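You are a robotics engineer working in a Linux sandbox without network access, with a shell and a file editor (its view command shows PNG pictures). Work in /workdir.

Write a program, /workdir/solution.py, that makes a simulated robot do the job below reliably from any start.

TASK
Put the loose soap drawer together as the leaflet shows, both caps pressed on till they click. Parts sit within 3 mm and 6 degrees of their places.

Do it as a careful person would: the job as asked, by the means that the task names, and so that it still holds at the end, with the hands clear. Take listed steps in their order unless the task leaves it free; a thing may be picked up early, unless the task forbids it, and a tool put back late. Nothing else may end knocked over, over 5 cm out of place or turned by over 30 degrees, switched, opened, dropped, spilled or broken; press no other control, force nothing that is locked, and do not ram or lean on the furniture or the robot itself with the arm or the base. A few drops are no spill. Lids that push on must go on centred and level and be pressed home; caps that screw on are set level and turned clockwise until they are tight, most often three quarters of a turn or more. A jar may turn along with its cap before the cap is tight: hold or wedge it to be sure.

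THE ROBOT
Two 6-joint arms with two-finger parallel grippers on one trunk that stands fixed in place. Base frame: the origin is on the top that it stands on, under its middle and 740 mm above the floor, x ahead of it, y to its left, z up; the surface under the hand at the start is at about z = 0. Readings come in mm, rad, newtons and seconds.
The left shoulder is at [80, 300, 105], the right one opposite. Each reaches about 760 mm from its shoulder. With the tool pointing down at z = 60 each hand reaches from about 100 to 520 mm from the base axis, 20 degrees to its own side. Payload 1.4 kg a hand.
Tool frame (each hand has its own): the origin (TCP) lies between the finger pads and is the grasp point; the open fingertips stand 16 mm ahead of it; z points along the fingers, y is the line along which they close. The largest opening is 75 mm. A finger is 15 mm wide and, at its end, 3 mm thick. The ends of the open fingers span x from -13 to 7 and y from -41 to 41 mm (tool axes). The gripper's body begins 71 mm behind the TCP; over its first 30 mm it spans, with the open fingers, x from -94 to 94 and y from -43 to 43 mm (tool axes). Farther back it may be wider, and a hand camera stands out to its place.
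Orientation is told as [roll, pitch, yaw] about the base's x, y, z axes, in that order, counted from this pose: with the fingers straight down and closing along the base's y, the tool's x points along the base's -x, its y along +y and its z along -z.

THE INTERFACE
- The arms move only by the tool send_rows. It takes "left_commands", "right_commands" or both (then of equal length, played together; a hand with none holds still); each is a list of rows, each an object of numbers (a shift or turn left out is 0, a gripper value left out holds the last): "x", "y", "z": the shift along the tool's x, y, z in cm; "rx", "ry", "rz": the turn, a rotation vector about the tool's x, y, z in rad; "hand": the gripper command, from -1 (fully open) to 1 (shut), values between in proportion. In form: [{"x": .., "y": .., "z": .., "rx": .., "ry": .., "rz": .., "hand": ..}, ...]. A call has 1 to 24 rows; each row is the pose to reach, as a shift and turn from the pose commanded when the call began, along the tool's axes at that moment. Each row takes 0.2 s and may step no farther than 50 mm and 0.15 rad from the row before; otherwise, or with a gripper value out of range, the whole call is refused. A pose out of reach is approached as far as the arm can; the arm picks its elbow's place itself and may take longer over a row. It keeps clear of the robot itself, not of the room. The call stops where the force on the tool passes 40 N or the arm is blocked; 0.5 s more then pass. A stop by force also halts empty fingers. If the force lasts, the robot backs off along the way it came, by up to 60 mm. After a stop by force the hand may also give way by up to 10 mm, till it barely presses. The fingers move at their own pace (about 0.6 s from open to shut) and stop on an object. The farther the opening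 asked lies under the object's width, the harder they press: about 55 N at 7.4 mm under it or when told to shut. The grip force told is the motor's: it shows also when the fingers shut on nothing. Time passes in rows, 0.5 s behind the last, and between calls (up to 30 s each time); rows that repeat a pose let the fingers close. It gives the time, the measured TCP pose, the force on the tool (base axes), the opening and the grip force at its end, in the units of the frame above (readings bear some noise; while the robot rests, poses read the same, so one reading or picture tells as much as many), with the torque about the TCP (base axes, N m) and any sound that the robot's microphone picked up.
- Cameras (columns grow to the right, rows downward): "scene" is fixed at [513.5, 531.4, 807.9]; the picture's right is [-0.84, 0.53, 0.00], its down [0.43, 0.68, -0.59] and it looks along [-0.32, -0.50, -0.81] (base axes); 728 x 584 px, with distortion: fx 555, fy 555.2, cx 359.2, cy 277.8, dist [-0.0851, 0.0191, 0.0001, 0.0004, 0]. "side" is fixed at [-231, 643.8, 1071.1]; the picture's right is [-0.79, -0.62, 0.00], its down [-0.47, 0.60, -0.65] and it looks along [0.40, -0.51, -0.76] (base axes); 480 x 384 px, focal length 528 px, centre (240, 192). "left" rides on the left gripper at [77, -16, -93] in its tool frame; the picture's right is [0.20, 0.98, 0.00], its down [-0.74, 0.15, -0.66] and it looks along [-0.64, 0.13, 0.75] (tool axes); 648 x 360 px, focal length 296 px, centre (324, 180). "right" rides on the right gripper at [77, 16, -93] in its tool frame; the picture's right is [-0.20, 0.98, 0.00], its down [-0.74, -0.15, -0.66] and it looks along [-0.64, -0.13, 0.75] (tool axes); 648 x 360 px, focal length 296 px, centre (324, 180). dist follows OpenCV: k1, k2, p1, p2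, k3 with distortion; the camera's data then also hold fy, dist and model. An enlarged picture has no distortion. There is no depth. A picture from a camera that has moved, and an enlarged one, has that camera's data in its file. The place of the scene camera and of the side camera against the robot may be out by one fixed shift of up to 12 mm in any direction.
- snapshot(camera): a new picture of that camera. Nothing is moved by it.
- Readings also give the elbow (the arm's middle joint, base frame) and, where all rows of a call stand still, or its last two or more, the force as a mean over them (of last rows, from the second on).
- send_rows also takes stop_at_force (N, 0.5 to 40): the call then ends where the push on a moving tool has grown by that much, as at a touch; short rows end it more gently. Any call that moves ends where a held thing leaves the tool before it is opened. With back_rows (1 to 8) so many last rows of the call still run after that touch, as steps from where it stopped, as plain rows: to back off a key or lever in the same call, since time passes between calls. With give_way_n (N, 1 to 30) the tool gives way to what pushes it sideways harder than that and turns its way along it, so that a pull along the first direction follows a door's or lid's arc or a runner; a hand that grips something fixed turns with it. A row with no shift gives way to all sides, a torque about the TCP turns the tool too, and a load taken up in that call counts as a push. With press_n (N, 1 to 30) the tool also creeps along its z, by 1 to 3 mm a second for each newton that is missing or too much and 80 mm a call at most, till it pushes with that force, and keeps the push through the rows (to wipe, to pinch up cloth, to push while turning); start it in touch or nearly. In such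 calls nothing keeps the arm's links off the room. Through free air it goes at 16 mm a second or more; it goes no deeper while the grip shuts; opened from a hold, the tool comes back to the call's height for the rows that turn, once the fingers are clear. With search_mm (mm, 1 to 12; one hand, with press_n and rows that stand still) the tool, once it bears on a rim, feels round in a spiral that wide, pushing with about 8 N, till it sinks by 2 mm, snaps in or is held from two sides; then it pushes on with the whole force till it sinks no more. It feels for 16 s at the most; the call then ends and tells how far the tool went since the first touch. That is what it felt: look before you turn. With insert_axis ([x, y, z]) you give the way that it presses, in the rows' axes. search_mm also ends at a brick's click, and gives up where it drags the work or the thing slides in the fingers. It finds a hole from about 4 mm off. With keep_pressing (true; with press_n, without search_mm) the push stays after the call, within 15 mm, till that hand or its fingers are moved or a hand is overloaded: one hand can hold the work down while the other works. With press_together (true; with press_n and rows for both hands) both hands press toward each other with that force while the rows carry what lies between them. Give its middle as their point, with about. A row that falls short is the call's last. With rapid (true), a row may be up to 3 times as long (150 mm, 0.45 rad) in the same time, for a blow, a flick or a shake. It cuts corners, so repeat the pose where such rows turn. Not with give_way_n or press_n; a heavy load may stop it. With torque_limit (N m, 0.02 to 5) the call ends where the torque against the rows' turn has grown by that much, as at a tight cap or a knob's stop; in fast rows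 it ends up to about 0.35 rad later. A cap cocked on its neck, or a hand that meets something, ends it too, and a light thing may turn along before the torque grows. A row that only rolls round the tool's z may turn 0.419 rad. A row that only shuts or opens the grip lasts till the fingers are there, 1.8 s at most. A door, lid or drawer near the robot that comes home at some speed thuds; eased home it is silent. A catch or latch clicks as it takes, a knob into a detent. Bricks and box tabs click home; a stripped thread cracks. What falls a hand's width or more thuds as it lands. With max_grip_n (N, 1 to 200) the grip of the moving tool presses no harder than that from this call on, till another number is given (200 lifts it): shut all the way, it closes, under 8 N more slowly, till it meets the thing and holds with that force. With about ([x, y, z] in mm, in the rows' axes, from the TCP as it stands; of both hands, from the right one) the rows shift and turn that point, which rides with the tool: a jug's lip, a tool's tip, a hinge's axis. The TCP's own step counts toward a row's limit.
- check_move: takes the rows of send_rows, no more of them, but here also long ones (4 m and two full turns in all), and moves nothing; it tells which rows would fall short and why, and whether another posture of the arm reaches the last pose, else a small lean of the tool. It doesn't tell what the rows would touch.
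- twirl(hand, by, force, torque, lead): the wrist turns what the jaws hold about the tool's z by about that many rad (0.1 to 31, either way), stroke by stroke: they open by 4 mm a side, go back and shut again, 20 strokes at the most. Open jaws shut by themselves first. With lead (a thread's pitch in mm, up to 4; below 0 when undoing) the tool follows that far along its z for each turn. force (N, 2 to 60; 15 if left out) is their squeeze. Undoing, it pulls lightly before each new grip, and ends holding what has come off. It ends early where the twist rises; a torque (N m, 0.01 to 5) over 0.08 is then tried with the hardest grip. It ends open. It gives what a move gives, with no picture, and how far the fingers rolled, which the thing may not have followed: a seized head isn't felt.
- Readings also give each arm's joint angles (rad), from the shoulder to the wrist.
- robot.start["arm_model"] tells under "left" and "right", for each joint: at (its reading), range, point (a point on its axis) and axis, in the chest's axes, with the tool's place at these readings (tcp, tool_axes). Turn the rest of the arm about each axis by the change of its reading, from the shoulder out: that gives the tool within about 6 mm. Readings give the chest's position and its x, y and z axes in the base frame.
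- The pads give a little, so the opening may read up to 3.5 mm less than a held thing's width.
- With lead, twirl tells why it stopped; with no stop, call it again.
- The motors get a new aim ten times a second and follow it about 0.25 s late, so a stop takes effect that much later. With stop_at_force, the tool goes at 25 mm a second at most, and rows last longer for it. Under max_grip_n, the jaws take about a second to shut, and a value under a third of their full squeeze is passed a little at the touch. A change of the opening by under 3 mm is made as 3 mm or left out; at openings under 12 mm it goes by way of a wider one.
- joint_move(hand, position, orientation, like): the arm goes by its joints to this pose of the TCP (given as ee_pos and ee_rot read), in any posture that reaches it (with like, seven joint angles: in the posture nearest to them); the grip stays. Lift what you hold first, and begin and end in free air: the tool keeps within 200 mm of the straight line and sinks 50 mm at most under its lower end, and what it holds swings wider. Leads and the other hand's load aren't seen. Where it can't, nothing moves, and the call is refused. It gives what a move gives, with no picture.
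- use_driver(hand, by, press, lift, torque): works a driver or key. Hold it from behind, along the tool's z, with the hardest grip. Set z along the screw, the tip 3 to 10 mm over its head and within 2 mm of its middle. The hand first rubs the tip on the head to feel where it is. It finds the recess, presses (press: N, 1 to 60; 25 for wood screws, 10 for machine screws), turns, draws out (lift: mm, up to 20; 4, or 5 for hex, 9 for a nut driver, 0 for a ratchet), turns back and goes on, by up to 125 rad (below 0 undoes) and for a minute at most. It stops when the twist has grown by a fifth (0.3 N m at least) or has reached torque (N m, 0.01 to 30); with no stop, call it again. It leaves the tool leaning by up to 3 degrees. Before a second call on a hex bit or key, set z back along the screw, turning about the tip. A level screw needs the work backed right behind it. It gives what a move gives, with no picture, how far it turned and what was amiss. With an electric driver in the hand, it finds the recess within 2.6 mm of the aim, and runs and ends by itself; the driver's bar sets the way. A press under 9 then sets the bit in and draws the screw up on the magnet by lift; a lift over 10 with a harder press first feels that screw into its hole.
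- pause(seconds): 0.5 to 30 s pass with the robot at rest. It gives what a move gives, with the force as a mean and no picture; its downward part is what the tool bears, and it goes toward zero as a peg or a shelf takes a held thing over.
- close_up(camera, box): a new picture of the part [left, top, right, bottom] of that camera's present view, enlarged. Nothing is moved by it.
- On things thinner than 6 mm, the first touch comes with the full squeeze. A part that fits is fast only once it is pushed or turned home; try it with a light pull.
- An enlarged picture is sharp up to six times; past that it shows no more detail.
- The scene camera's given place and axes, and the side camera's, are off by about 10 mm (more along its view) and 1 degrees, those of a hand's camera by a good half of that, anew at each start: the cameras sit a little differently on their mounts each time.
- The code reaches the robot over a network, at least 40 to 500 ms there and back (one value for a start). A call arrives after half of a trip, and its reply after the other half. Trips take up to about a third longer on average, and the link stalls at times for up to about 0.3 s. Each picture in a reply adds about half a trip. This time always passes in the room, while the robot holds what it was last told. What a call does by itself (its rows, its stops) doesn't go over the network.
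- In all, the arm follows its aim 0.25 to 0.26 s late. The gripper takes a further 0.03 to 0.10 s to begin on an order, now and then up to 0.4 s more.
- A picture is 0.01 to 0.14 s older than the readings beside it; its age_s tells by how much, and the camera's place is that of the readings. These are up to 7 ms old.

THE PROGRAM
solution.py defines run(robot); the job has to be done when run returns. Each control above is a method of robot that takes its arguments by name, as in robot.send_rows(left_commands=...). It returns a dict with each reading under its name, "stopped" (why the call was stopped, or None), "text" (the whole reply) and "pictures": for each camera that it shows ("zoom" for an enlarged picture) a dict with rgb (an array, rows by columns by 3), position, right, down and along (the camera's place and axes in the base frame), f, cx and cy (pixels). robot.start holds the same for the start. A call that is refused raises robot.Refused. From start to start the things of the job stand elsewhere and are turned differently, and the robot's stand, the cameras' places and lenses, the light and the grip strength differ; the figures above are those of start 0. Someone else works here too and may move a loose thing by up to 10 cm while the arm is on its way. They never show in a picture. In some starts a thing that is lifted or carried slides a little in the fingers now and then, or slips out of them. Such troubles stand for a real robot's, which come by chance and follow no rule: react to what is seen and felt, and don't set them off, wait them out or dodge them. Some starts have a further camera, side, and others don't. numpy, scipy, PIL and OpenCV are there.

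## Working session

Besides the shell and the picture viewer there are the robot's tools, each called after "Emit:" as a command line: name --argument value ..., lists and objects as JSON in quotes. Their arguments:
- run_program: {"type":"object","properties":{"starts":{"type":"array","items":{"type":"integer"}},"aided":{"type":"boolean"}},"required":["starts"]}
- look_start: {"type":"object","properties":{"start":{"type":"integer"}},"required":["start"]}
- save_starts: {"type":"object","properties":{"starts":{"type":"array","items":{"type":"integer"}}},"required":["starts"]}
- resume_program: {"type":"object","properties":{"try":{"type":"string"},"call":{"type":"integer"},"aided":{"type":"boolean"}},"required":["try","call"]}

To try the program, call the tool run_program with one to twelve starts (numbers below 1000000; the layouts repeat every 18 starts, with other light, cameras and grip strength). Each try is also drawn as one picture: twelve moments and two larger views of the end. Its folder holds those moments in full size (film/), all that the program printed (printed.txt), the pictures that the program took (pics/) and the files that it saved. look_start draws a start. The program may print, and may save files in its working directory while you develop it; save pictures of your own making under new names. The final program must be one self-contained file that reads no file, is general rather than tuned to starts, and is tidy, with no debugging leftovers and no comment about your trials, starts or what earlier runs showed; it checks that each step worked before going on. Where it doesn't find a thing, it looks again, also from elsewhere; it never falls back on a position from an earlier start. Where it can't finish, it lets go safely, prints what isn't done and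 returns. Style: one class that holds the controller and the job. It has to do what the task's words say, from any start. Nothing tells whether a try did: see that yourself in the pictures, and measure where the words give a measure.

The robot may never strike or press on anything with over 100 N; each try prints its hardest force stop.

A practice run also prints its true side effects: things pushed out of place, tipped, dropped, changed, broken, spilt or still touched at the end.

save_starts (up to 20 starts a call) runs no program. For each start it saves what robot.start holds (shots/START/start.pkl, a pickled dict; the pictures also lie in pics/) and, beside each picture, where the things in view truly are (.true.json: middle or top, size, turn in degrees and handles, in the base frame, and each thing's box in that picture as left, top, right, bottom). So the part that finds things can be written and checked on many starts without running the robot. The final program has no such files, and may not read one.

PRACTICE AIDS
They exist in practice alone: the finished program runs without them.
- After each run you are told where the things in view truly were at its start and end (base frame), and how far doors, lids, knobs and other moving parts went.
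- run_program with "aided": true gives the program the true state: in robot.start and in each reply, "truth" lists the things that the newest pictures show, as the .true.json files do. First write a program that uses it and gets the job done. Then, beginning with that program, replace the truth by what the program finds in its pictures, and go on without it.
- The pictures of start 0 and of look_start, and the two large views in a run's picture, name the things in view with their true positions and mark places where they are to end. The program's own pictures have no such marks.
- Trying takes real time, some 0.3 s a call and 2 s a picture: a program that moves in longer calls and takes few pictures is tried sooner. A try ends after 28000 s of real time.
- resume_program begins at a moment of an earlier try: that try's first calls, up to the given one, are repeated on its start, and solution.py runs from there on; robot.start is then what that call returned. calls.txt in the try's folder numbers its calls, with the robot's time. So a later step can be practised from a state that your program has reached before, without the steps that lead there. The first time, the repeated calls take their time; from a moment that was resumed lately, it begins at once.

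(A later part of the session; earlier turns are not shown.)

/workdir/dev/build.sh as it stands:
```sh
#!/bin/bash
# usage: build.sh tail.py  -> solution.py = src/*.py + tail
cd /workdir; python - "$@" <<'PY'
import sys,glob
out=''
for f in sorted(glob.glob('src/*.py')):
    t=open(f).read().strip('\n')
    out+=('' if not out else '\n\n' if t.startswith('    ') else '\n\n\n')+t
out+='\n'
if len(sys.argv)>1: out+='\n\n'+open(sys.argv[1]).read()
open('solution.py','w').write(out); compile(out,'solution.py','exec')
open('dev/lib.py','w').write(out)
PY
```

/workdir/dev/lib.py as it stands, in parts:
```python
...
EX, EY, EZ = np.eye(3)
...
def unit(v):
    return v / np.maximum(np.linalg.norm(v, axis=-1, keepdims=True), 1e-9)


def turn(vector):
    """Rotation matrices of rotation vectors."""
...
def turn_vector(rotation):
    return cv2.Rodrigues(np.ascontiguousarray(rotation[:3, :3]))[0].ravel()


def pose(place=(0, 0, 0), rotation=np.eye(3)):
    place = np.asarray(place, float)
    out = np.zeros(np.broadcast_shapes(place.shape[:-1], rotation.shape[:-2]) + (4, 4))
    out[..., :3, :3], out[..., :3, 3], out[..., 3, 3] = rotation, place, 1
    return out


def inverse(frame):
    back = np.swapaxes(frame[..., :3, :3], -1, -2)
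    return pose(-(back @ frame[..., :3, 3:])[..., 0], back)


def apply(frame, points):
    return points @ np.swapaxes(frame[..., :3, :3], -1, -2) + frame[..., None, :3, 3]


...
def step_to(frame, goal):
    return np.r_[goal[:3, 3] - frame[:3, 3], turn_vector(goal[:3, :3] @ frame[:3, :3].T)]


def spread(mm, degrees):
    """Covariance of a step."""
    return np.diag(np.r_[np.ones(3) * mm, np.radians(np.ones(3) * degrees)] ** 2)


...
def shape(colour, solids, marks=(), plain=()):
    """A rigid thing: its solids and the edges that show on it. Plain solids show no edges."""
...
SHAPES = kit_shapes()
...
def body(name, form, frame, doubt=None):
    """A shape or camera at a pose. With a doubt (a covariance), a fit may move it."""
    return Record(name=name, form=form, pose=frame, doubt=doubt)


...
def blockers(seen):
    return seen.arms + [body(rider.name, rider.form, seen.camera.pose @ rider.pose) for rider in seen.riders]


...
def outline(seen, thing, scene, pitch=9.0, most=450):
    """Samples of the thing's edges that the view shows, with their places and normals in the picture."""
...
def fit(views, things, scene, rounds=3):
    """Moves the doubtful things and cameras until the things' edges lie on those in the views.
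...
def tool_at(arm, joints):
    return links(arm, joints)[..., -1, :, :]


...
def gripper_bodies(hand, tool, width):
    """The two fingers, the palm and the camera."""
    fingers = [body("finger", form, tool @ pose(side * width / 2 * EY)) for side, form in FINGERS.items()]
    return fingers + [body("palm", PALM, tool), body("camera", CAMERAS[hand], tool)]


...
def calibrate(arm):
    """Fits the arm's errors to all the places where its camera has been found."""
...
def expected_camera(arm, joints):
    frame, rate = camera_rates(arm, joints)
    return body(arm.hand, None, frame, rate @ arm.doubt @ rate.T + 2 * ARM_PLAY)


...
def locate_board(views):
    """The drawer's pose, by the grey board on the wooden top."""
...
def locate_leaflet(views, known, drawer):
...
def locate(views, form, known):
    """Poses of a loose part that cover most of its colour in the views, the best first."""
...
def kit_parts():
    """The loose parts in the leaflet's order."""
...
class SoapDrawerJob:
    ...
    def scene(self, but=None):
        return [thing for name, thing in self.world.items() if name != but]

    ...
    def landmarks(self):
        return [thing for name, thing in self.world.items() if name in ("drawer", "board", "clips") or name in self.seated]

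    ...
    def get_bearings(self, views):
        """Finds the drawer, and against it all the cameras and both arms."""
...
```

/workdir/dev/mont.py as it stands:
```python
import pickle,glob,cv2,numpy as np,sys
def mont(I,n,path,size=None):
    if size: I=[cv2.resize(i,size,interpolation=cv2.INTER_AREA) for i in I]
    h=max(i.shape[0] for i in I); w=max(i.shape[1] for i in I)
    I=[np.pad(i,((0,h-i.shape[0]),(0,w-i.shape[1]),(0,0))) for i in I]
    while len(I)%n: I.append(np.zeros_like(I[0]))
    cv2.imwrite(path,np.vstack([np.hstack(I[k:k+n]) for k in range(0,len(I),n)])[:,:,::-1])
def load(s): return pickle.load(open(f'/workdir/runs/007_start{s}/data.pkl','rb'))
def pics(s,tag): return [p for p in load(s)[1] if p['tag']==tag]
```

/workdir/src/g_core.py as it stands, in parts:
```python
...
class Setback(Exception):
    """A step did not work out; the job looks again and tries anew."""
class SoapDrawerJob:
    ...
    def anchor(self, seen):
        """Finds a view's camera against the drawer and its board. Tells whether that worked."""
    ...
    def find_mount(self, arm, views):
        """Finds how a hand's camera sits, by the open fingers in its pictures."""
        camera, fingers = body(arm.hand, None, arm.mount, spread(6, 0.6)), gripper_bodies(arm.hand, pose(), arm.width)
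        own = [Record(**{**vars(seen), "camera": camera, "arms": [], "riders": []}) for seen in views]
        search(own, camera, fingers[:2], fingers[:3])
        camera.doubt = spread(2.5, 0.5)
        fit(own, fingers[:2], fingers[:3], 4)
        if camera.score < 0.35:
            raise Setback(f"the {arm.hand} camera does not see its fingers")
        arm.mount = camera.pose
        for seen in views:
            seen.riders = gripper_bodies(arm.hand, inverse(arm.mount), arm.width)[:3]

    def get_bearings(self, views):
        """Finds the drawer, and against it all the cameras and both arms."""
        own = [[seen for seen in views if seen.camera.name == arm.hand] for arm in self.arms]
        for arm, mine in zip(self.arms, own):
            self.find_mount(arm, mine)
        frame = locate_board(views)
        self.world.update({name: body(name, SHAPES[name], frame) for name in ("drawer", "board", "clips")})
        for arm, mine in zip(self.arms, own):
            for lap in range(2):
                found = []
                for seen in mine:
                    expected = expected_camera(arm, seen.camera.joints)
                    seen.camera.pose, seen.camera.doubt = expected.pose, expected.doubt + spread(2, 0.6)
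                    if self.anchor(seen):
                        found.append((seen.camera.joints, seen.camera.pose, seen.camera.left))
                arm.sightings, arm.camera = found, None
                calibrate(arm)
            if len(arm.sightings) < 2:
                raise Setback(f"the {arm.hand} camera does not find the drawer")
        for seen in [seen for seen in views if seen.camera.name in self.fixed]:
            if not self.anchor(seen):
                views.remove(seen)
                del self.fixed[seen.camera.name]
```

```bash
cd /workdir && cat > dev/sv.py <<'E'
from lib import *
import pickle,time,sys,copy
from mont import mont
np.set_printoptions(precision=2,suppress=True,linewidth=160)
NAMES={'drawer front panel':'front panel','soap drawer leaflet':'leaflet'}
STARTS=(36,37,38,41,42,43,44,48,13,50,51,53)
def draw(seen,things,scene,scale=1,pitch=5):
    im=cv2.resize(np.clip(seen.rgb,0,255).astype(np.uint8),None,fx=scale,fy=scale,interpolation=cv2.INTER_LINEAR)
    for t in things:
        l=outline(seen,t,scene,pitch=pitch,most=2000)
        if len(l.index)<3: continue
        for p,fr in zip(l.pixel,l.free):
            q=np.round((p+0.5)*scale-0.5).astype(int); im[q[1],q[0]]=(255,255,0) if fr else (255,0,0); im[q[1],min(q[0]+1,im.shape[1]-1)]=(255,255,0) if fr else (255,0,0)
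    return im
PARTS=None
def load(s):
    global PARTS
    truth,views,arms,fixed,reply=pickle.load(open(f'/workdir/runs/009_start{s}/data.pkl','rb'))
    for v in views: v.rgb=v.rgb.astype(np.float32)
    job=SoapDrawerJob.__new__(SoapDrawerJob)
    PARTS=PARTS or kit_parts()
    job.reply,job.arms,job.fixed,job.parts=reply,arms,fixed,PARTS
    job.world={name: body(name, SHAPES[name], pose()) for name in ("table", "mast")}; job.seated=set(); job.keep_out=[]
    T={NAMES.get(t['name'],t['name']):t for t in truth}
    return job,views,T
def true_drawer(T):
    t=T['soap drawer']; return pose([*t['centre'][:2],12],turn(EZ*np.radians(t['yaw']+90)))
if __name__=='__main__':
  for s in map(int,sys.argv[1:] or STARTS):
    job,views,T=load(s); t0=time.time()
    m0=[a.mount for a in job.arms]
    try: job.get_bearings(views)
    except Setback as e: print(s,e); continue
    D=true_drawer(T); d=step_to(D,job.world['drawer'].pose)
    print(s,'drawer err',d[:3],np.degrees(d[3:]),f'{time.time()-t0:.1f}s',[(round(v.camera.score,2),v.camera.count) for v in views])
    for a,m in zip(job.arms,m0): print('   ',a.hand,step_to(m,a.mount)[:3],np.degrees(step_to(m,a.mount)[3:]),a.errors[:3],np.degrees(a.errors[3:]))
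    mont([draw(v,job.landmarks()+[b for b in blockers(v) if b.name=='finger'],job.scene()) for v in views],3,f'/workdir/v/b{s}.png')
E
dev/build.sh && cd dev && python sv.py
```

```text
36 drawer err [-5.51  0.44  0.  ] [ 0.    0.   -0.94] 1.3s [(np.float64(0.83), 416), (np.float64(0.84), 405), (np.float64(0.92), 182), (np.float64(0.89), 52), (np.float64(0.89), 201), (np.float64(0.83), 394), (np.float64(0.83), 456), (np.float64(0.84), 409)]
    left [-3.71  2.61  5.45] [ 0.51  0.37 -0.28] [-5.13  0.67  3.82] [-0.22 -0.2  -0.64 -0.51  0.58  2.81  0.48 -0.19]
    right [-7.16  6.03 12.62] [ 0.19 -0.06 -0.24] [-10.45  -2.54   2.75] [-0.2  -0.32 -0.47 -0.01 -0.63  2.87 -0.64 -0.89]
37 drawer err [-7.45 -1.99  0.  ] [0.   0.   0.98] 1.8s [(np.float64(0.9), 266), (np.float64(0.84), 462), (np.float64(0.89), 243), (np.float64(0.82), 105), (np.float64(0.86), 274), (np.float64(0.8), 525), (np.float64(0.83), 267), (np.float64(0.77), 238)]
    left [4.31 2.09 2.7 ] [ 0.09 -0.09  0.02] [-11.6    0.61   3.42] [-0.41 -0.09  0.9  -0.5  -0.44 -0.24  1.13  0.67]
    right [ 8.73  0.17 -5.15] [0.01 0.56 0.28] [-1.85 -3.54  4.23] [-0.32 -0.85  0.7   0.11 -0.71 -2.75 -0.8   0.06]
38 drawer err [-16.73  -5.2    0.  ] [ 0.    0.   -1.03] 2.1s [(np.float64(0.82), 200), (np.float64(0.89), 370), (np.float64(0.88), 423), (np.float64(0.85), 177), (np.float64(0.88), 424), (np.float64(0.86), 373), (np.float64(0.85), 639), (np.float64(0.84), 268)]
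    left [-0.52 -1.66  5.82] [0.73 0.56 0.17] [-14.39  -2.75   2.91] [ 0.03 -0.88 -0.84  0.52  0.63  2.73  1.25 -2.24]
    right [-0.14  0.62  0.28] [-0.75  0.69 -0.55] [-21.17  -8.93   2.32] [-0.01 -0.62 -1.01  0.52 -0.94 -1.06 -1.2   1.2 ]
41 drawer err [  3.33 -15.99   0.  ] [ 0.    0.   -1.35] 2.0s [(np.float64(0.8), 192), (np.float64(0.8), 388), (np.float64(0.87), 289), (np.float64(0.83), 121), (np.float64(0.91), 358), (np.float64(0.88), 381), (np.float64(0.85), 281), (np.float64(0.86), 473)]
    left [-6.29  1.58  1.81] [0.02 0.36 0.15] [ 5.13 -9.22  1.72] [ 0.63 -0.72 -0.13  0.37  0.3  -2.72  1.5   0.36]
    right [-2.58 -3.48  9.61] [0.06 0.62 0.26] [ -5.09 -15.67   2.89] [-0.22 -0.66 -1.77  0.06 -0.65  5.78  0.88  1.54]
42 drawer err [-12.24  13.67   0.  ] [0.   0.   4.07] 1.7s [(np.float64(0.9), 138), (np.float64(0.85), 417), (np.float64(0.82), 258), (np.float64(0.71), 94), (np.float64(0.84), 322), (np.float64(0.81), 356), (np.float64(0.8), 516), (np.float64(0.74), 120)]
    left [ 0.47 -3.36  0.06] [ 0.24  0.47 -0.25] [-27.19  14.99   2.87] [-0.37 -0.56  2.83  0.06 -0.23 -2.    0.75  0.04]
    right [-0.69  0.34 -2.63] [-0.27  0.72  0.24] [3.25 6.57 2.07] [-0.66 -0.77  2.1   0.11 -0.28  2.62  0.35  2.04]
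43 drawer err [-6.57 -8.43  0.  ] [ 0.    0.   -1.73] 2.0s [(np.float64(0.76), 163), (np.float64(0.84), 332), (np.float64(0.84), 339), (np.float64(0.83), 268), (np.float64(0.79), 438), (np.float64(0.85), 326), (np.float64(0.8), 343), (np.float64(0.9), 109)]
    left [ 15.5   -2.66 -10.82] [-0.15  0.67 -0.03] [-0.86 -4.11  1.65] [ 0.11 -1.01 -1.07  0.54  0.6   1.08  1.7  -3.91]
    right [ 3.41 -3.58 -0.81] [ 0.02  0.53 -0.14] [-10.59  -9.14   1.74] [ 0.12 -0.46 -0.96  0.15 -0.83 -0.48 -0.39  0.44]
44 drawer err [-16.94  -3.16   0.  ] [ 0.    0.   -1.02] 2.1s [(np.float64(0.82), 236), (np.float64(0.86), 373), (np.float64(0.84), 240), (np.float64(0.78), 123), (np.float64(0.77), 312), (np.float64(0.85), 404), (np.float64(0.84), 652), (np.float64(0.85), 401)]
    left [ 7.02 -1.92 -6.03] [ 0.42 -0.17  0.29] [-14.69   0.49   2.8 ] [ 0.39 -0.91 -0.09  0.48 -1.07  1.98 -1.32 -0.61]
    right [-6.49 -0.77  9.76] [-0.56  0.18 -0.31] [-21.98  -5.18   0.25] [ 0.43 -0.35 -0.31  0.17 -0.47  1.63 -2.49 -1.95]
48 drawer err [-24.69 -14.61   0.  ] [ 0.    0.   -2.03] 1.8s [(np.float64(0.84), 356), (np.float64(0.84), 408), (np.float64(0.92), 187), (np.float64(0.87), 85), (np.float64(0.82), 283), (np.float64(0.83), 392), (np.float64(0.81), 571), (np.float64(0.83), 348)]
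    left [-9.45 -0.29  9.33] [ 0.49 -0.34  0.3 ] [-20.67 -12.16   3.06] [ 0.16 -0.62 -1.04  0.33  0.55  0.48 -0.32 -1.65]
    right [ 7.33  5.64 -4.13] [0.35 0.71 0.42] [-31.51 -16.86   2.26] [ 0.58  0.28 -1.39  0.64 -1.02 -0.01 -1.1   6.3 ]
13 drawer err [-4.8  -9.45  0.  ] [0.   0.   0.63] 2.0s [(np.float64(0.81), 208), (np.float64(0.84), 375), (np.float64(0.82), 309), (np.float64(0.76), 124), (np.float64(0.83), 330), (np.float64(0.84), 429), (np.float64(0.85), 186), (np.float64(0.84), 419)]
    left [-0.47 -2.6  -4.08] [ 0.03 -0.02  0.19] [-12.57  -1.94   2.74] [ 0.57 -0.52  1.18 -0.02  0.06  2.29  2.03 -5.4 ]
    right [ 2.03 -0.59  2.18] [0.26 0.84 0.7 ] [ -2.43 -13.53   4.42] [-0.25 -0.51  0.7  -0.1  -0.44  2.89 -1.36 -2.05]
50 drawer err [-7.17 -2.58  0.  ] [ 0.    0.   -1.58] 2.0s [(np.float64(0.79), 275), (np.float64(0.84), 414), (np.float64(0.87), 248), (np.float64(0.88), 108), (np.float64(0.88), 333), (np.float64(0.87), 328), (np.float64(0.86), 618), (np.float64(0.84), 418)]
    left [13.82 -0.51 -8.45] [ 0.05  0.74 -0.19] [-2.32 -0.1   3.76] [ 0.04 -0.58 -1.06  0.17 -0.16  0.09  0.31 -0.14]
    right [ 4.31  4.16 -5.34] [ 0.19 -0.03  0.01] [-15.8   -2.38   1.92] [ 0.29 -0.29 -1.8   0.07 -0.68  0.83  0.7  -5.18]
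51 drawer err [-3.4   3.36  0.  ] [0.   0.   0.07] 2.1s [(np.float64(0.89), 373), (np.float64(0.84), 384), (np.float64(0.87), 209), (np.float64(0.83), 81), (np.float64(0.81), 253), (np.float64(0.84), 505), (np.float64(0.82), 546), (np.float64(0.83), 367)]
    left [-5.55 -2.1   7.27] [-0.41 -0.26  0.23] [-5.18  5.35  2.9 ] [ 0.34 -1.26  0.15  0.3  -0.14 -0.65  0.64  4.53]
    right [-7.19 -4.49 10.33] [ 0.04 -0.23 -0.61] [-4.23 -3.55  2.44] [-0.14 -0.7   0.13  0.55 -0.27 -1.75 -3.16  2.36]
53 drawer err [-2.58 -4.89  0.  ] [0.   0.   0.21] 2.1s [(np.float64(0.88), 241), (np.float64(0.83), 436), (np.float64(0.84), 300), (np.float64(0.91), 118), (np.float64(0.9), 303), (np.float64(0.87), 369), (np.float64(0.87), 415), (np.float64(0.86), 273)]
    left [-0.65 -3.06  2.47] [-0.21  0.34 -0.12] [-3.87 -0.34  3.95] [ 0.24 -0.67  0.01  0.27 -0.28  4.43  3.06 -2.91]
    right [-6.12  6.32  9.98] [-0.48  0.37  0.29] [-3.06 -6.68  3.64] [-0.01 -0.46  0.18  0.05 -0.45  1.12 -1.08 -1.84]
```

View /workdir/v/b43.png

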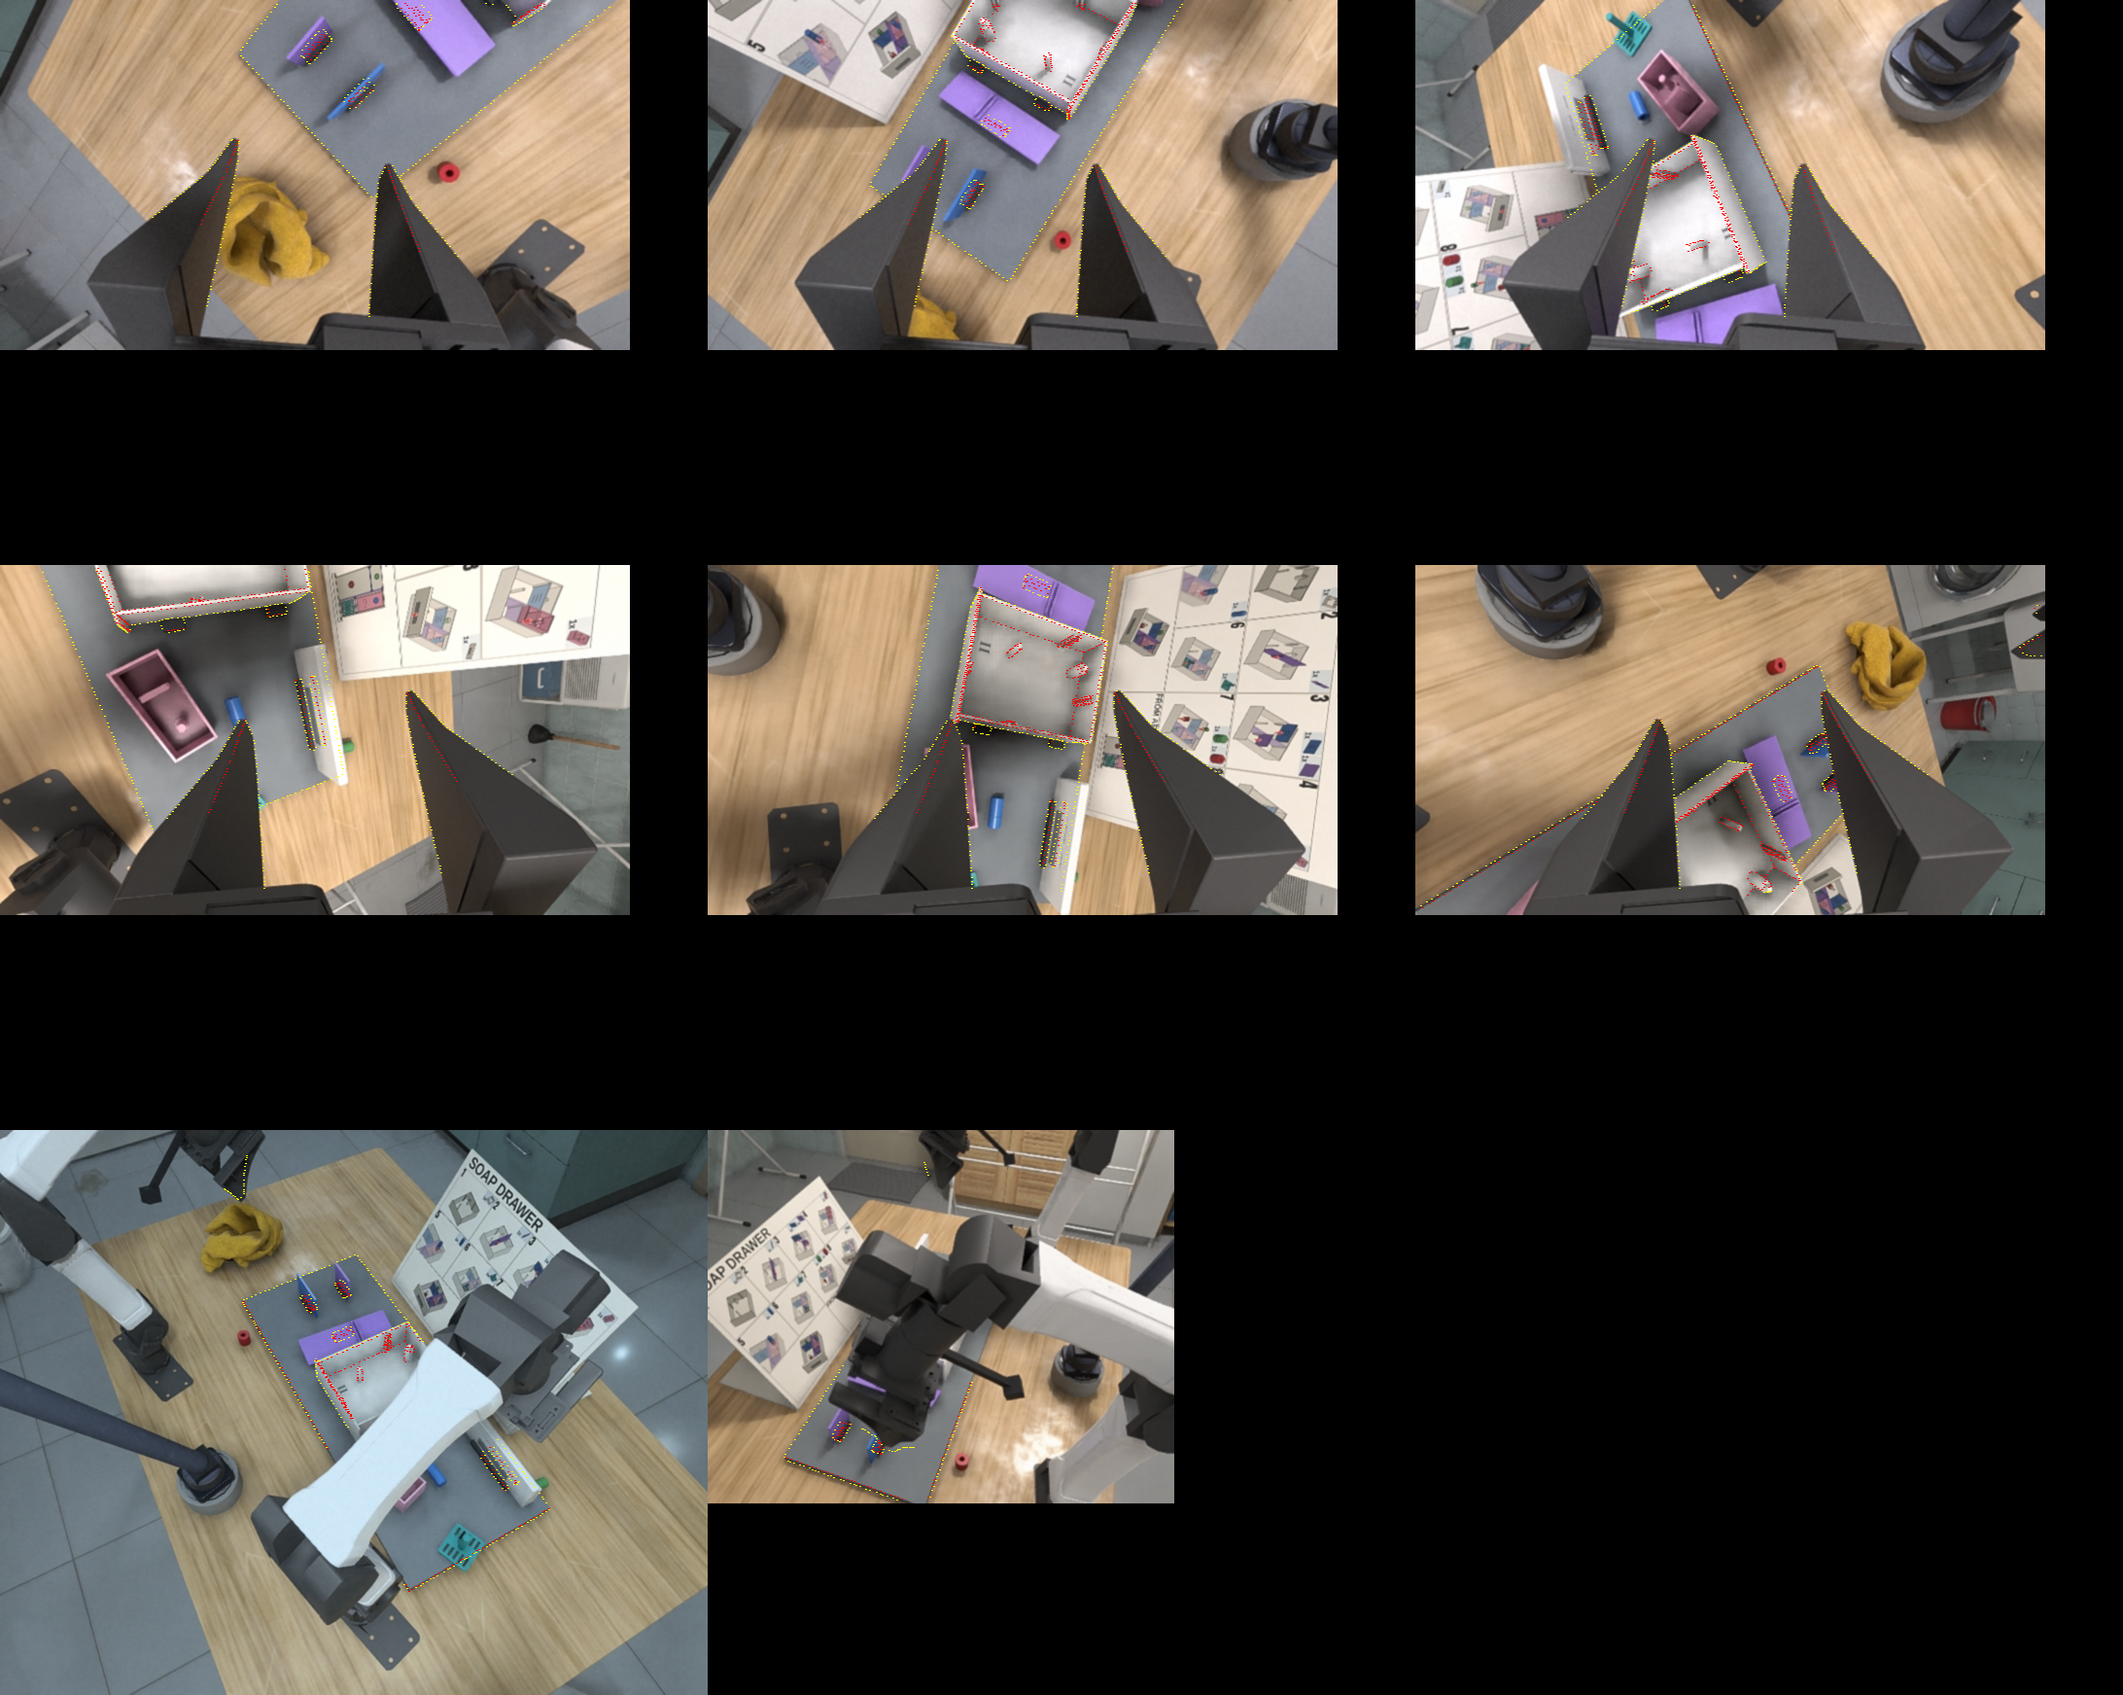

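```bash
cd /workdir && python - <<'E'
p='src/g_core.py'; t=open(p).read()
a=t.index("    def get_bearings")
t=t[:a]+'''    def get_bearings(self, views):
        """Finds the drawer, and against it all the cameras and both arms."""
        own = [[seen for seen in views if seen.camera.name == arm.hand] for arm in self.arms]
        for arm, mine in zip(self.arms, own):
            self.find_mount(arm, mine)
        frame = locate_board(views)
        for slack in (spread(5, 1.2), spread(3, 0.8), spread(2, 0.6)):
            self.world.update({name: body(name, SHAPES[name], frame) for name in ("drawer", "board", "clips")})
            for arm, mine in zip(self.arms, own):
                found = []
                for seen in mine:
                    expected = expected_camera(arm, seen.camera.joints)
                    seen.camera.pose, seen.camera.doubt = expected.pose, expected.doubt + slack
                    if self.anchor(seen):
                        found.append((seen.camera.joints, seen.camera.pose, seen.camera.left))
                arm.sightings, arm.camera = found, None
                calibrate(arm)
            if min(len(arm.sightings) for arm in self.arms) < 2:
                raise Setback("the hands' cameras do not find the drawer")
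            frame = self.recentre([seen.camera for mine in own for seen in mine]) @ frame
        self.world.update({name: body(name, SHAPES[name], frame) for name in ("drawer", "board", "clips")})
        for seen in [seen for seen in views if seen.camera.name in self.fixed]:
            if not self.anchor(seen):
                views[:] = [other for other in views if other is not seen]
                del self.fixed[seen.camera.name]

    def recentre(self, cameras):
        """Shifts and turns all that was found, so that the hands began where they were read."""
        found, read = (np.array([tool_at(each, arm.first)[:3, 3] for arm in self.arms for each in pick(arm)])
                       for pick in (lambda arm: [arm], lambda arm: [arm.nominal]))
        swing = turn(EZ * np.cross(unit(found[0] - found[1]), unit(read[0] - read[1])))
        move = pose((read.mean(0) - swing @ found.mean(0)) * [1, 1, 0], swing)
        for camera in cameras:
            camera.pose = move @ camera.pose
        for arm in self.arms:
            arm.sightings = [(joints, move @ frame, left) for joints, frame, left in arm.sightings]
            calibrate(arm)
        return move
'''
t=t.replace('''        camera, fingers = body(arm.hand, None, arm.mount, spread(6, 0.6)), gripper_bodies(arm.hand, pose(), arm.width)
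''','''        along = np.r_[arm.mount[:3, 2], 0, 0, 0]
        camera = body(arm.hand, None, arm.mount, spread(4.5, 0.55) + 8 ** 2 * np.outer(along, along))
        fingers = gripper_bodies(arm.hand, pose(), arm.width)
''')
open(p,'w').write(t)
E
dev/build.sh && cd dev && python sv.py | cut -c1-150
```

```text
36 drawer err [1.66 1.32 0.  ] [ 0.    0.   -0.24] 2.8s [(np.float64(0.84), 416), (np.float64(0.83), 406), (np.float64(0.92), 182), (np.float64(0.89),
    left [-3.71  2.62  5.45] [ 0.53  0.36 -0.28] [0.07 1.95 3.95] [-0.27 -0.21  0.01 -0.5   0.44  2.99  0.52 -0.16]
    right [-6.95  5.83 12.72] [ 0.14 -0.19 -0.32] [-0.34 -2.29  2.43] [-0.19 -0.39 -0.18  0.15 -0.16  2.63 -0.38 -0.45]
37 drawer err [0.88 1.36 0.  ] [ 0.    0.   -0.01] 3.5s [(np.float64(0.9), 266), (np.float64(0.84), 462), (np.float64(0.9), 242), (np.float64(0.82), 1
    left [4.36 2.04 2.78] [ 0.07 -0.14  0.  ] [0.   2.46 3.34] [-0.34  0.01  0.09 -0.61 -0.1  -0.49  0.93  0.51]
    right [ 8.78  0.1  -5.13] [-0.    0.53  0.25] [-0.02 -2.48  3.88] [-0.3  -0.89 -0.29  0.21 -0.65 -2.8  -0.71  0.04]
38 drawer err [2.4  0.39 0.  ] [ 0.    0.   -0.22] 3.7s [(np.float64(0.82), 199), (np.float64(0.88), 366), (np.float64(0.88), 422), (np.float64(0.85),
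    left [-0.54 -1.71  5.81] [0.72 0.57 0.15] [-0.    3.42  3.31] [ 0.08 -0.74 -0.01  0.3   0.84  2.65  1.29 -2.31]
    right [-0.25  0.74  0.22] [-0.71  0.76 -0.51] [-0.   -3.41  2.75] [-0.01 -0.64 -0.47  0.42 -0.39 -1.44 -1.19  1.49]
41 drawer err [ 3.51 -1.66  0.  ] [ 0.    0.   -0.15] 3.6s [(np.float64(0.8), 189), (np.float64(0.8), 386), (np.float64(0.87), 287), (np.float64(0.83)
    left [-6.36  1.47  1.79] [-0.01  0.4   0.11] [0.03 3.28 3.01] [ 0.5  -0.85  0.64  0.25 -0.06 -2.37  1.96  0.71]
    right [-2.53 -3.5   9.65] [0.05 0.58 0.26] [-0.05 -3.37  2.55] [-0.44 -0.79 -1.16  0.11 -0.48  5.74  1.4   2.06]
42 drawer err [2.17 1.85 0.  ] [0.   0.   0.83] 3.5s [(np.float64(0.89), 138), (np.float64(0.85), 418), (np.float64(0.85), 259), (np.float64(0.73), 94
    left [ 0.51 -3.27  0.07] [ 0.26  0.45 -0.22] [-0.03  3.88  2.58] [-0.18 -0.71  0.25  0.23  0.35 -2.55  0.27 -0.5 ]
    right [-0.74  0.3  -2.69] [-0.27  0.77  0.23] [ 0.02 -3.82  2.86] [-0.52 -0.56 -0.46 -0.28 -0.8   3.06 -0.38  1.48]
43 drawer err [ 0.71 -1.8   0.  ] [ 0.    0.   -0.61] 3.1s [(np.float64(0.76), 162), (np.float64(0.84), 330), (np.float64(0.84), 338), (np.float64(0.8
    left [ 15.65  -2.43 -10.75] [-0.11  0.6   0.05] [-0.02  2.1   2.8 ] [ 0.26 -0.88 -0.17  0.16  0.36  1.39  1.83 -3.65]
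    right [ 3.37 -3.63 -0.86] [ 0.02  0.57 -0.16] [-0.02 -2.09  1.81] [ 0.11 -0.55 -0.09  0.15 -0.53 -0.66 -0.37  0.64]
44 drawer err [ 2.81 -0.13  0.  ] [ 0.    0.   -0.07] 2.7s [(np.float64(0.81), 236), (np.float64(0.86), 371), (np.float64(0.84), 241), (np.float64(0.7
    left [ 7.02 -1.68 -6.12] [ 0.47 -0.13  0.38] [0.05 2.7  3.27] [ 0.24 -0.95  0.63  0.27 -0.85  1.93 -0.96 -0.45]
    right [-6.51 -0.69  9.77] [-0.54  0.19 -0.28] [-0.09 -2.82  0.68] [ 0.29 -0.42  0.05 -0.12 -0.05  1.55 -2.33 -1.37]
48 drawer err [1.93 1.2  0.  ] [ 0.    0.   -0.47] 2.8s [(np.float64(0.84), 357), (np.float64(0.83), 408), (np.float64(0.92), 185), (np.float64(0.88),
    left [-9.49 -0.36  9.32] [ 0.47 -0.32  0.27] [0.04 3.4  3.48] [ 0.08 -0.65  0.39  0.22  0.6   0.5  -0.08 -1.62]
    right [ 7.39  5.45 -4.18] [0.3  0.7  0.35] [-0.11 -3.52  2.41] [ 0.31 -0.2  -0.71  0.69  0.32 -1.11 -0.66  7.06]
13 drawer err [3.32 0.1  0.  ] [ 0.    0.   -0.33] 2.8s [(np.float64(0.8), 208), (np.float64(0.84), 380), (np.float64(0.82), 310), (np.float64(0.76), 
    left [-0.49 -2.6  -4.1 ] [ 0.03 -0.01  0.19] [0.05 5.96 2.81] [ 0.35 -0.49  0.06  0.02  0.53  1.88  2.34 -5.34]
    right [ 2.15 -0.75  2.22] [0.22 0.78 0.65] [-0.03 -6.04  3.86] [-0.27 -0.66 -0.44  0.12 -0.13  2.62 -1.09 -1.96]
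50 drawer err [ 1.93 -1.11  0.  ] [0. 0. 0.] 3.1s [(np.float64(0.78), 273), (np.float64(0.84), 414), (np.float64(0.86), 248), (np.float64(0.88), 105),
    left [13.99 -0.45 -8.3 ] [ 0.07  0.63 -0.17] [0.02 1.59 3.58] [ 0.09 -0.59  0.47  0.17 -0.54  0.41  0.21 -0.03]
    right [ 4.26  4.22 -5.35] [ 0.21 -0.01  0.02] [-0.02 -1.62  2.48] [ 0.02 -0.39 -0.75 -0.23 -0.47  0.85  0.98 -4.65]
51 drawer err [1.81 2.85 0.  ] [0.   0.   0.05] 3.3s [(np.float64(0.89), 373), (np.float64(0.84), 373), (np.float64(0.88), 210), (np.float64(0.82), 81
    left [-5.53 -2.12  7.29] [-0.42 -0.28  0.22] [0.03 4.66 3.08] [ 0.3  -1.16  0.19  0.31  0.06 -0.75  0.64  4.47]
    right [-7.17 -4.45 10.36] [ 0.06 -0.26 -0.6 ] [-0.04 -4.73  2.37] [-0.15 -0.82 -0.08  0.67  0.04 -2.04 -3.04  2.49]
53 drawer err [ 1.06 -1.31  0.  ] [0.   0.   0.14] 3.1s [(np.float64(0.88), 241), (np.float64(0.83), 436), (np.float64(0.83), 299), (np.float64(0.91),
    left [-0.64 -3.05  2.48] [-0.21  0.34 -0.12] [-0.01  3.7   3.92] [ 0.34 -0.6   0.07  0.07 -0.14  4.43  2.85 -3.04]
    right [-6.09  6.26  9.97] [-0.49  0.37  0.26] [ 0.01 -3.69  3.86] [-0.07 -0.49 -0.06  0.04 -0.6   1.33 -0.91 -1.76]
```

```bash
cd /workdir && cat > dev/sv2.py <<'E'
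from sv import *
import os
def prepared(s):
    job,views,T=load(s); job.get_bearings(views); return job,views,T
if __name__=='__main__':
  I=[]
  for s in map(int,sys.argv[1:] or STARTS):
    job,views,T=prepared(s); D=job.world['drawer'].pose; G=true_drawer(T)@inverse(D)
    t0=time.time(); L=locate_leaflet(views,job.scene(),D); job.world['leaflet']=lf=body('leaflet',SHAPES['leaflet'],L)
    t=T['leaflet']; LL=G@L; print(s,'leaflet',(apply(LL,SHAPES['leaflet'].middle[None])[0]-t['centre']),np.degrees(turn_vector(LL))[2]-t['yaw']-90,round(time.time()-t0,1))
    for n in ['long divider','softener cup','front panel','liquid gate','short divider','prewash sieve','siphon cap','level float','release catch']:
        t0=time.time(); fr=locate(views,SHAPES[n],job.scene())
        if not len(fr): print('   ',n,'NOT FOUND'); continue
        b=body(n,SHAPES[n],fr[0],spread(3,5)); job.world[n]=b
        for v in views: v.camera.doubt=None
        fit(views,[b],job.scene()); F=G@b.pose; t=T.get(n)
        if t: print('   ',n[:10].ljust(10),apply(F,b.form.middle[None])[0]-t['centre'],'tilt',round(np.degrees(np.arccos(F[2,2]))),t['tilt'],round(b.score,2),b.count,round(time.time()-t0,1))
    mont([draw(v,[b for n,b in job.world.items() if n not in('table','mast','drawer','board','clips')],job.scene(),pitch=3) for v in views],3,f'/workdir/v/b{s}.png')
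E
cd dev && python sv2.py 36 37 38 41 43 13
```

```text
36 leaflet [-0.87 10.61 -0.5 ] 1.1032620182273547 0.7
    long divid [-0.95 -1.12  1.42] tilt 85 85 0.47 234 0.7
    softener c [ 2.63 -2.8  -0.1 ] tilt 17 0 0.53 649 0.8
    front pane [-201.14 -365.07    0.46] tilt 31 0 0.46 236 0.8
    liquid gat [-2.24 -1.98 -8.2 ] tilt 178 0 0.66 92 1.0
    short divi [-1.53 -0.08 -0.86] tilt 1 0 0.67 192 1.0
    prewash si [ 3.56 -2.88 -1.75] tilt 3 0 0.61 205 0.6
    siphon cap [2.02 0.5  0.15] tilt 84 90 0.74 245 0.9
    level floa [-1.4   1.05 -3.76] tilt 95 0 0.69 96 0.8
    release catch NOT FOUND
37 leaflet [-4.6  7.3 -0.5] -1.9835975634381242 0.7
    long divid [-1.36 -0.38  0.62] tilt 0 0 0.76 302 0.6
    softener c [ 5.54 10.55 19.37] tilt 17 0 0.33 552 0.7
    front pane [-1.23 -0.82  1.16] tilt 13 8 0.68 384 0.7
    liquid gate NOT FOUND
    short divi [-0.98 -1.07 -0.76] tilt 91 0 0.66 150 0.8
    prewash si [ -2.07  13.47 -15.01] tilt 16 0 0.42 110 0.5
    siphon cap [ 13.05 484.86   9.96] tilt 24 90 0.55 90 0.6
    level floa [-1.76 -2.62  0.82] tilt 154 0 0.6 150 0.7
    release ca [ 1.23 -0.97 -0.49] tilt 3 0 0.73 104 0.7
38 leaflet [ 0.69  1.48 -0.5 ] 1.2024960106946452 0.7
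    long divid [-0.12  0.03 -0.03] tilt 0 0 0.79 259 0.6
    softener c [6.88 0.11 3.57] tilt 32 0 0.42 473 0.7
    front pane [0.24 0.4  0.14] tilt 1 0 0.92 461 0.7
    liquid gat [0.07 1.1  0.39] tilt 1 0 0.64 170 0.9
    short divi [ 0.15  1.05 -0.78] tilt 89 0 0.9 102 0.9
    prewash si [ 0.26 -1.12  1.46] tilt 3 0 0.78 211 0.6
    siphon cap [-0.06  0.56  0.02] tilt 85 90 0.6 164 0.8
    level floa [-3.84  0.1  -0.47] tilt 90 0 0.61 157 0.8
    release catch NOT FOUND
41 leaflet [ 0.91 -0.9  -0.5 ] -1.0189013615937625 0.9
    long divid [-0.57  0.03  1.13] tilt 1 0 0.71 246 0.8
    softener c [-9.84 -1.18 11.42] tilt 42 0 0.42 534 0.9
    front pane [-0.43  0.04  5.75] tilt 6 0 0.62 325 0.8
    liquid gat [-0.46 -0.12  1.83] tilt 180 0 0.74 116 0.9
    short divi [-0.35  0.63 -1.3 ] tilt 90 0 0.75 149 0.8
    prewash si [-0.63 -0.35 -0.41] tilt 0 0 0.75 328 0.5
    siphon cap [-0.14 -0.87 -2.17] tilt 83 90 0.7 127 0.7
    level floa [ 0.89 -0.21 -0.44] tilt 94 0 0.56 141 0.8
    release catch NOT FOUND
43 leaflet [ 0.36  2.02 -0.5 ] 1.9267391453983578 0.8
    long divid [ 0.27 -0.66  0.46] tilt 73 108 0.45 272 0.7
    softener c [-7.55 -2.05  4.74] tilt 32 0 0.44 309 0.7
    front pane [ 3.65 -1.03 -0.53] tilt 6 0 0.57 399 0.7
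    liquid gat [ 0.22  0.11 -2.65] tilt 2 0 0.72 144 0.9
    short divi [0.03 1.71 0.53] tilt 89 0 0.7 117 1.0
    prewash si [ 2.65 -0.8  -0.52] tilt 1 0 0.8 136 0.7
    siphon cap [ 1.63 -3.65 -2.12] tilt 104 90 0.6 157 0.9
    level floa [-0.65 -0.65  0.44] tilt 0 0 0.85 188 0.8
    release ca [-1.89 -0.67  6.49] tilt 61 90 0.41 37 0.8
13 leaflet [ 0.27 11.09 -0.5 ] -0.9770253315622739 0.8
    long divid [-0.91 -0.51  0.15] tilt 1 0 0.67 303 0.8
    softener c [ 5.39 -1.48  2.92] tilt 18 0 0.49 567 0.9
    front pane [-141.89 -329.8     2.3 ] tilt 26 0 0.6 101 0.9
    liquid gate NOT FOUND
    short divi [-3.37  0.41 -7.49] tilt 177 0 0.69 101 0.8
    prewash si [ 2.07 -0.78 -0.41] tilt 1 0 0.69 232 0.7
    siphon cap NOT FOUND
    level floa [-1.87 -1.21  0.31] tilt 92 0 0.68 123 0.9
    release catch NOT FOUND
```

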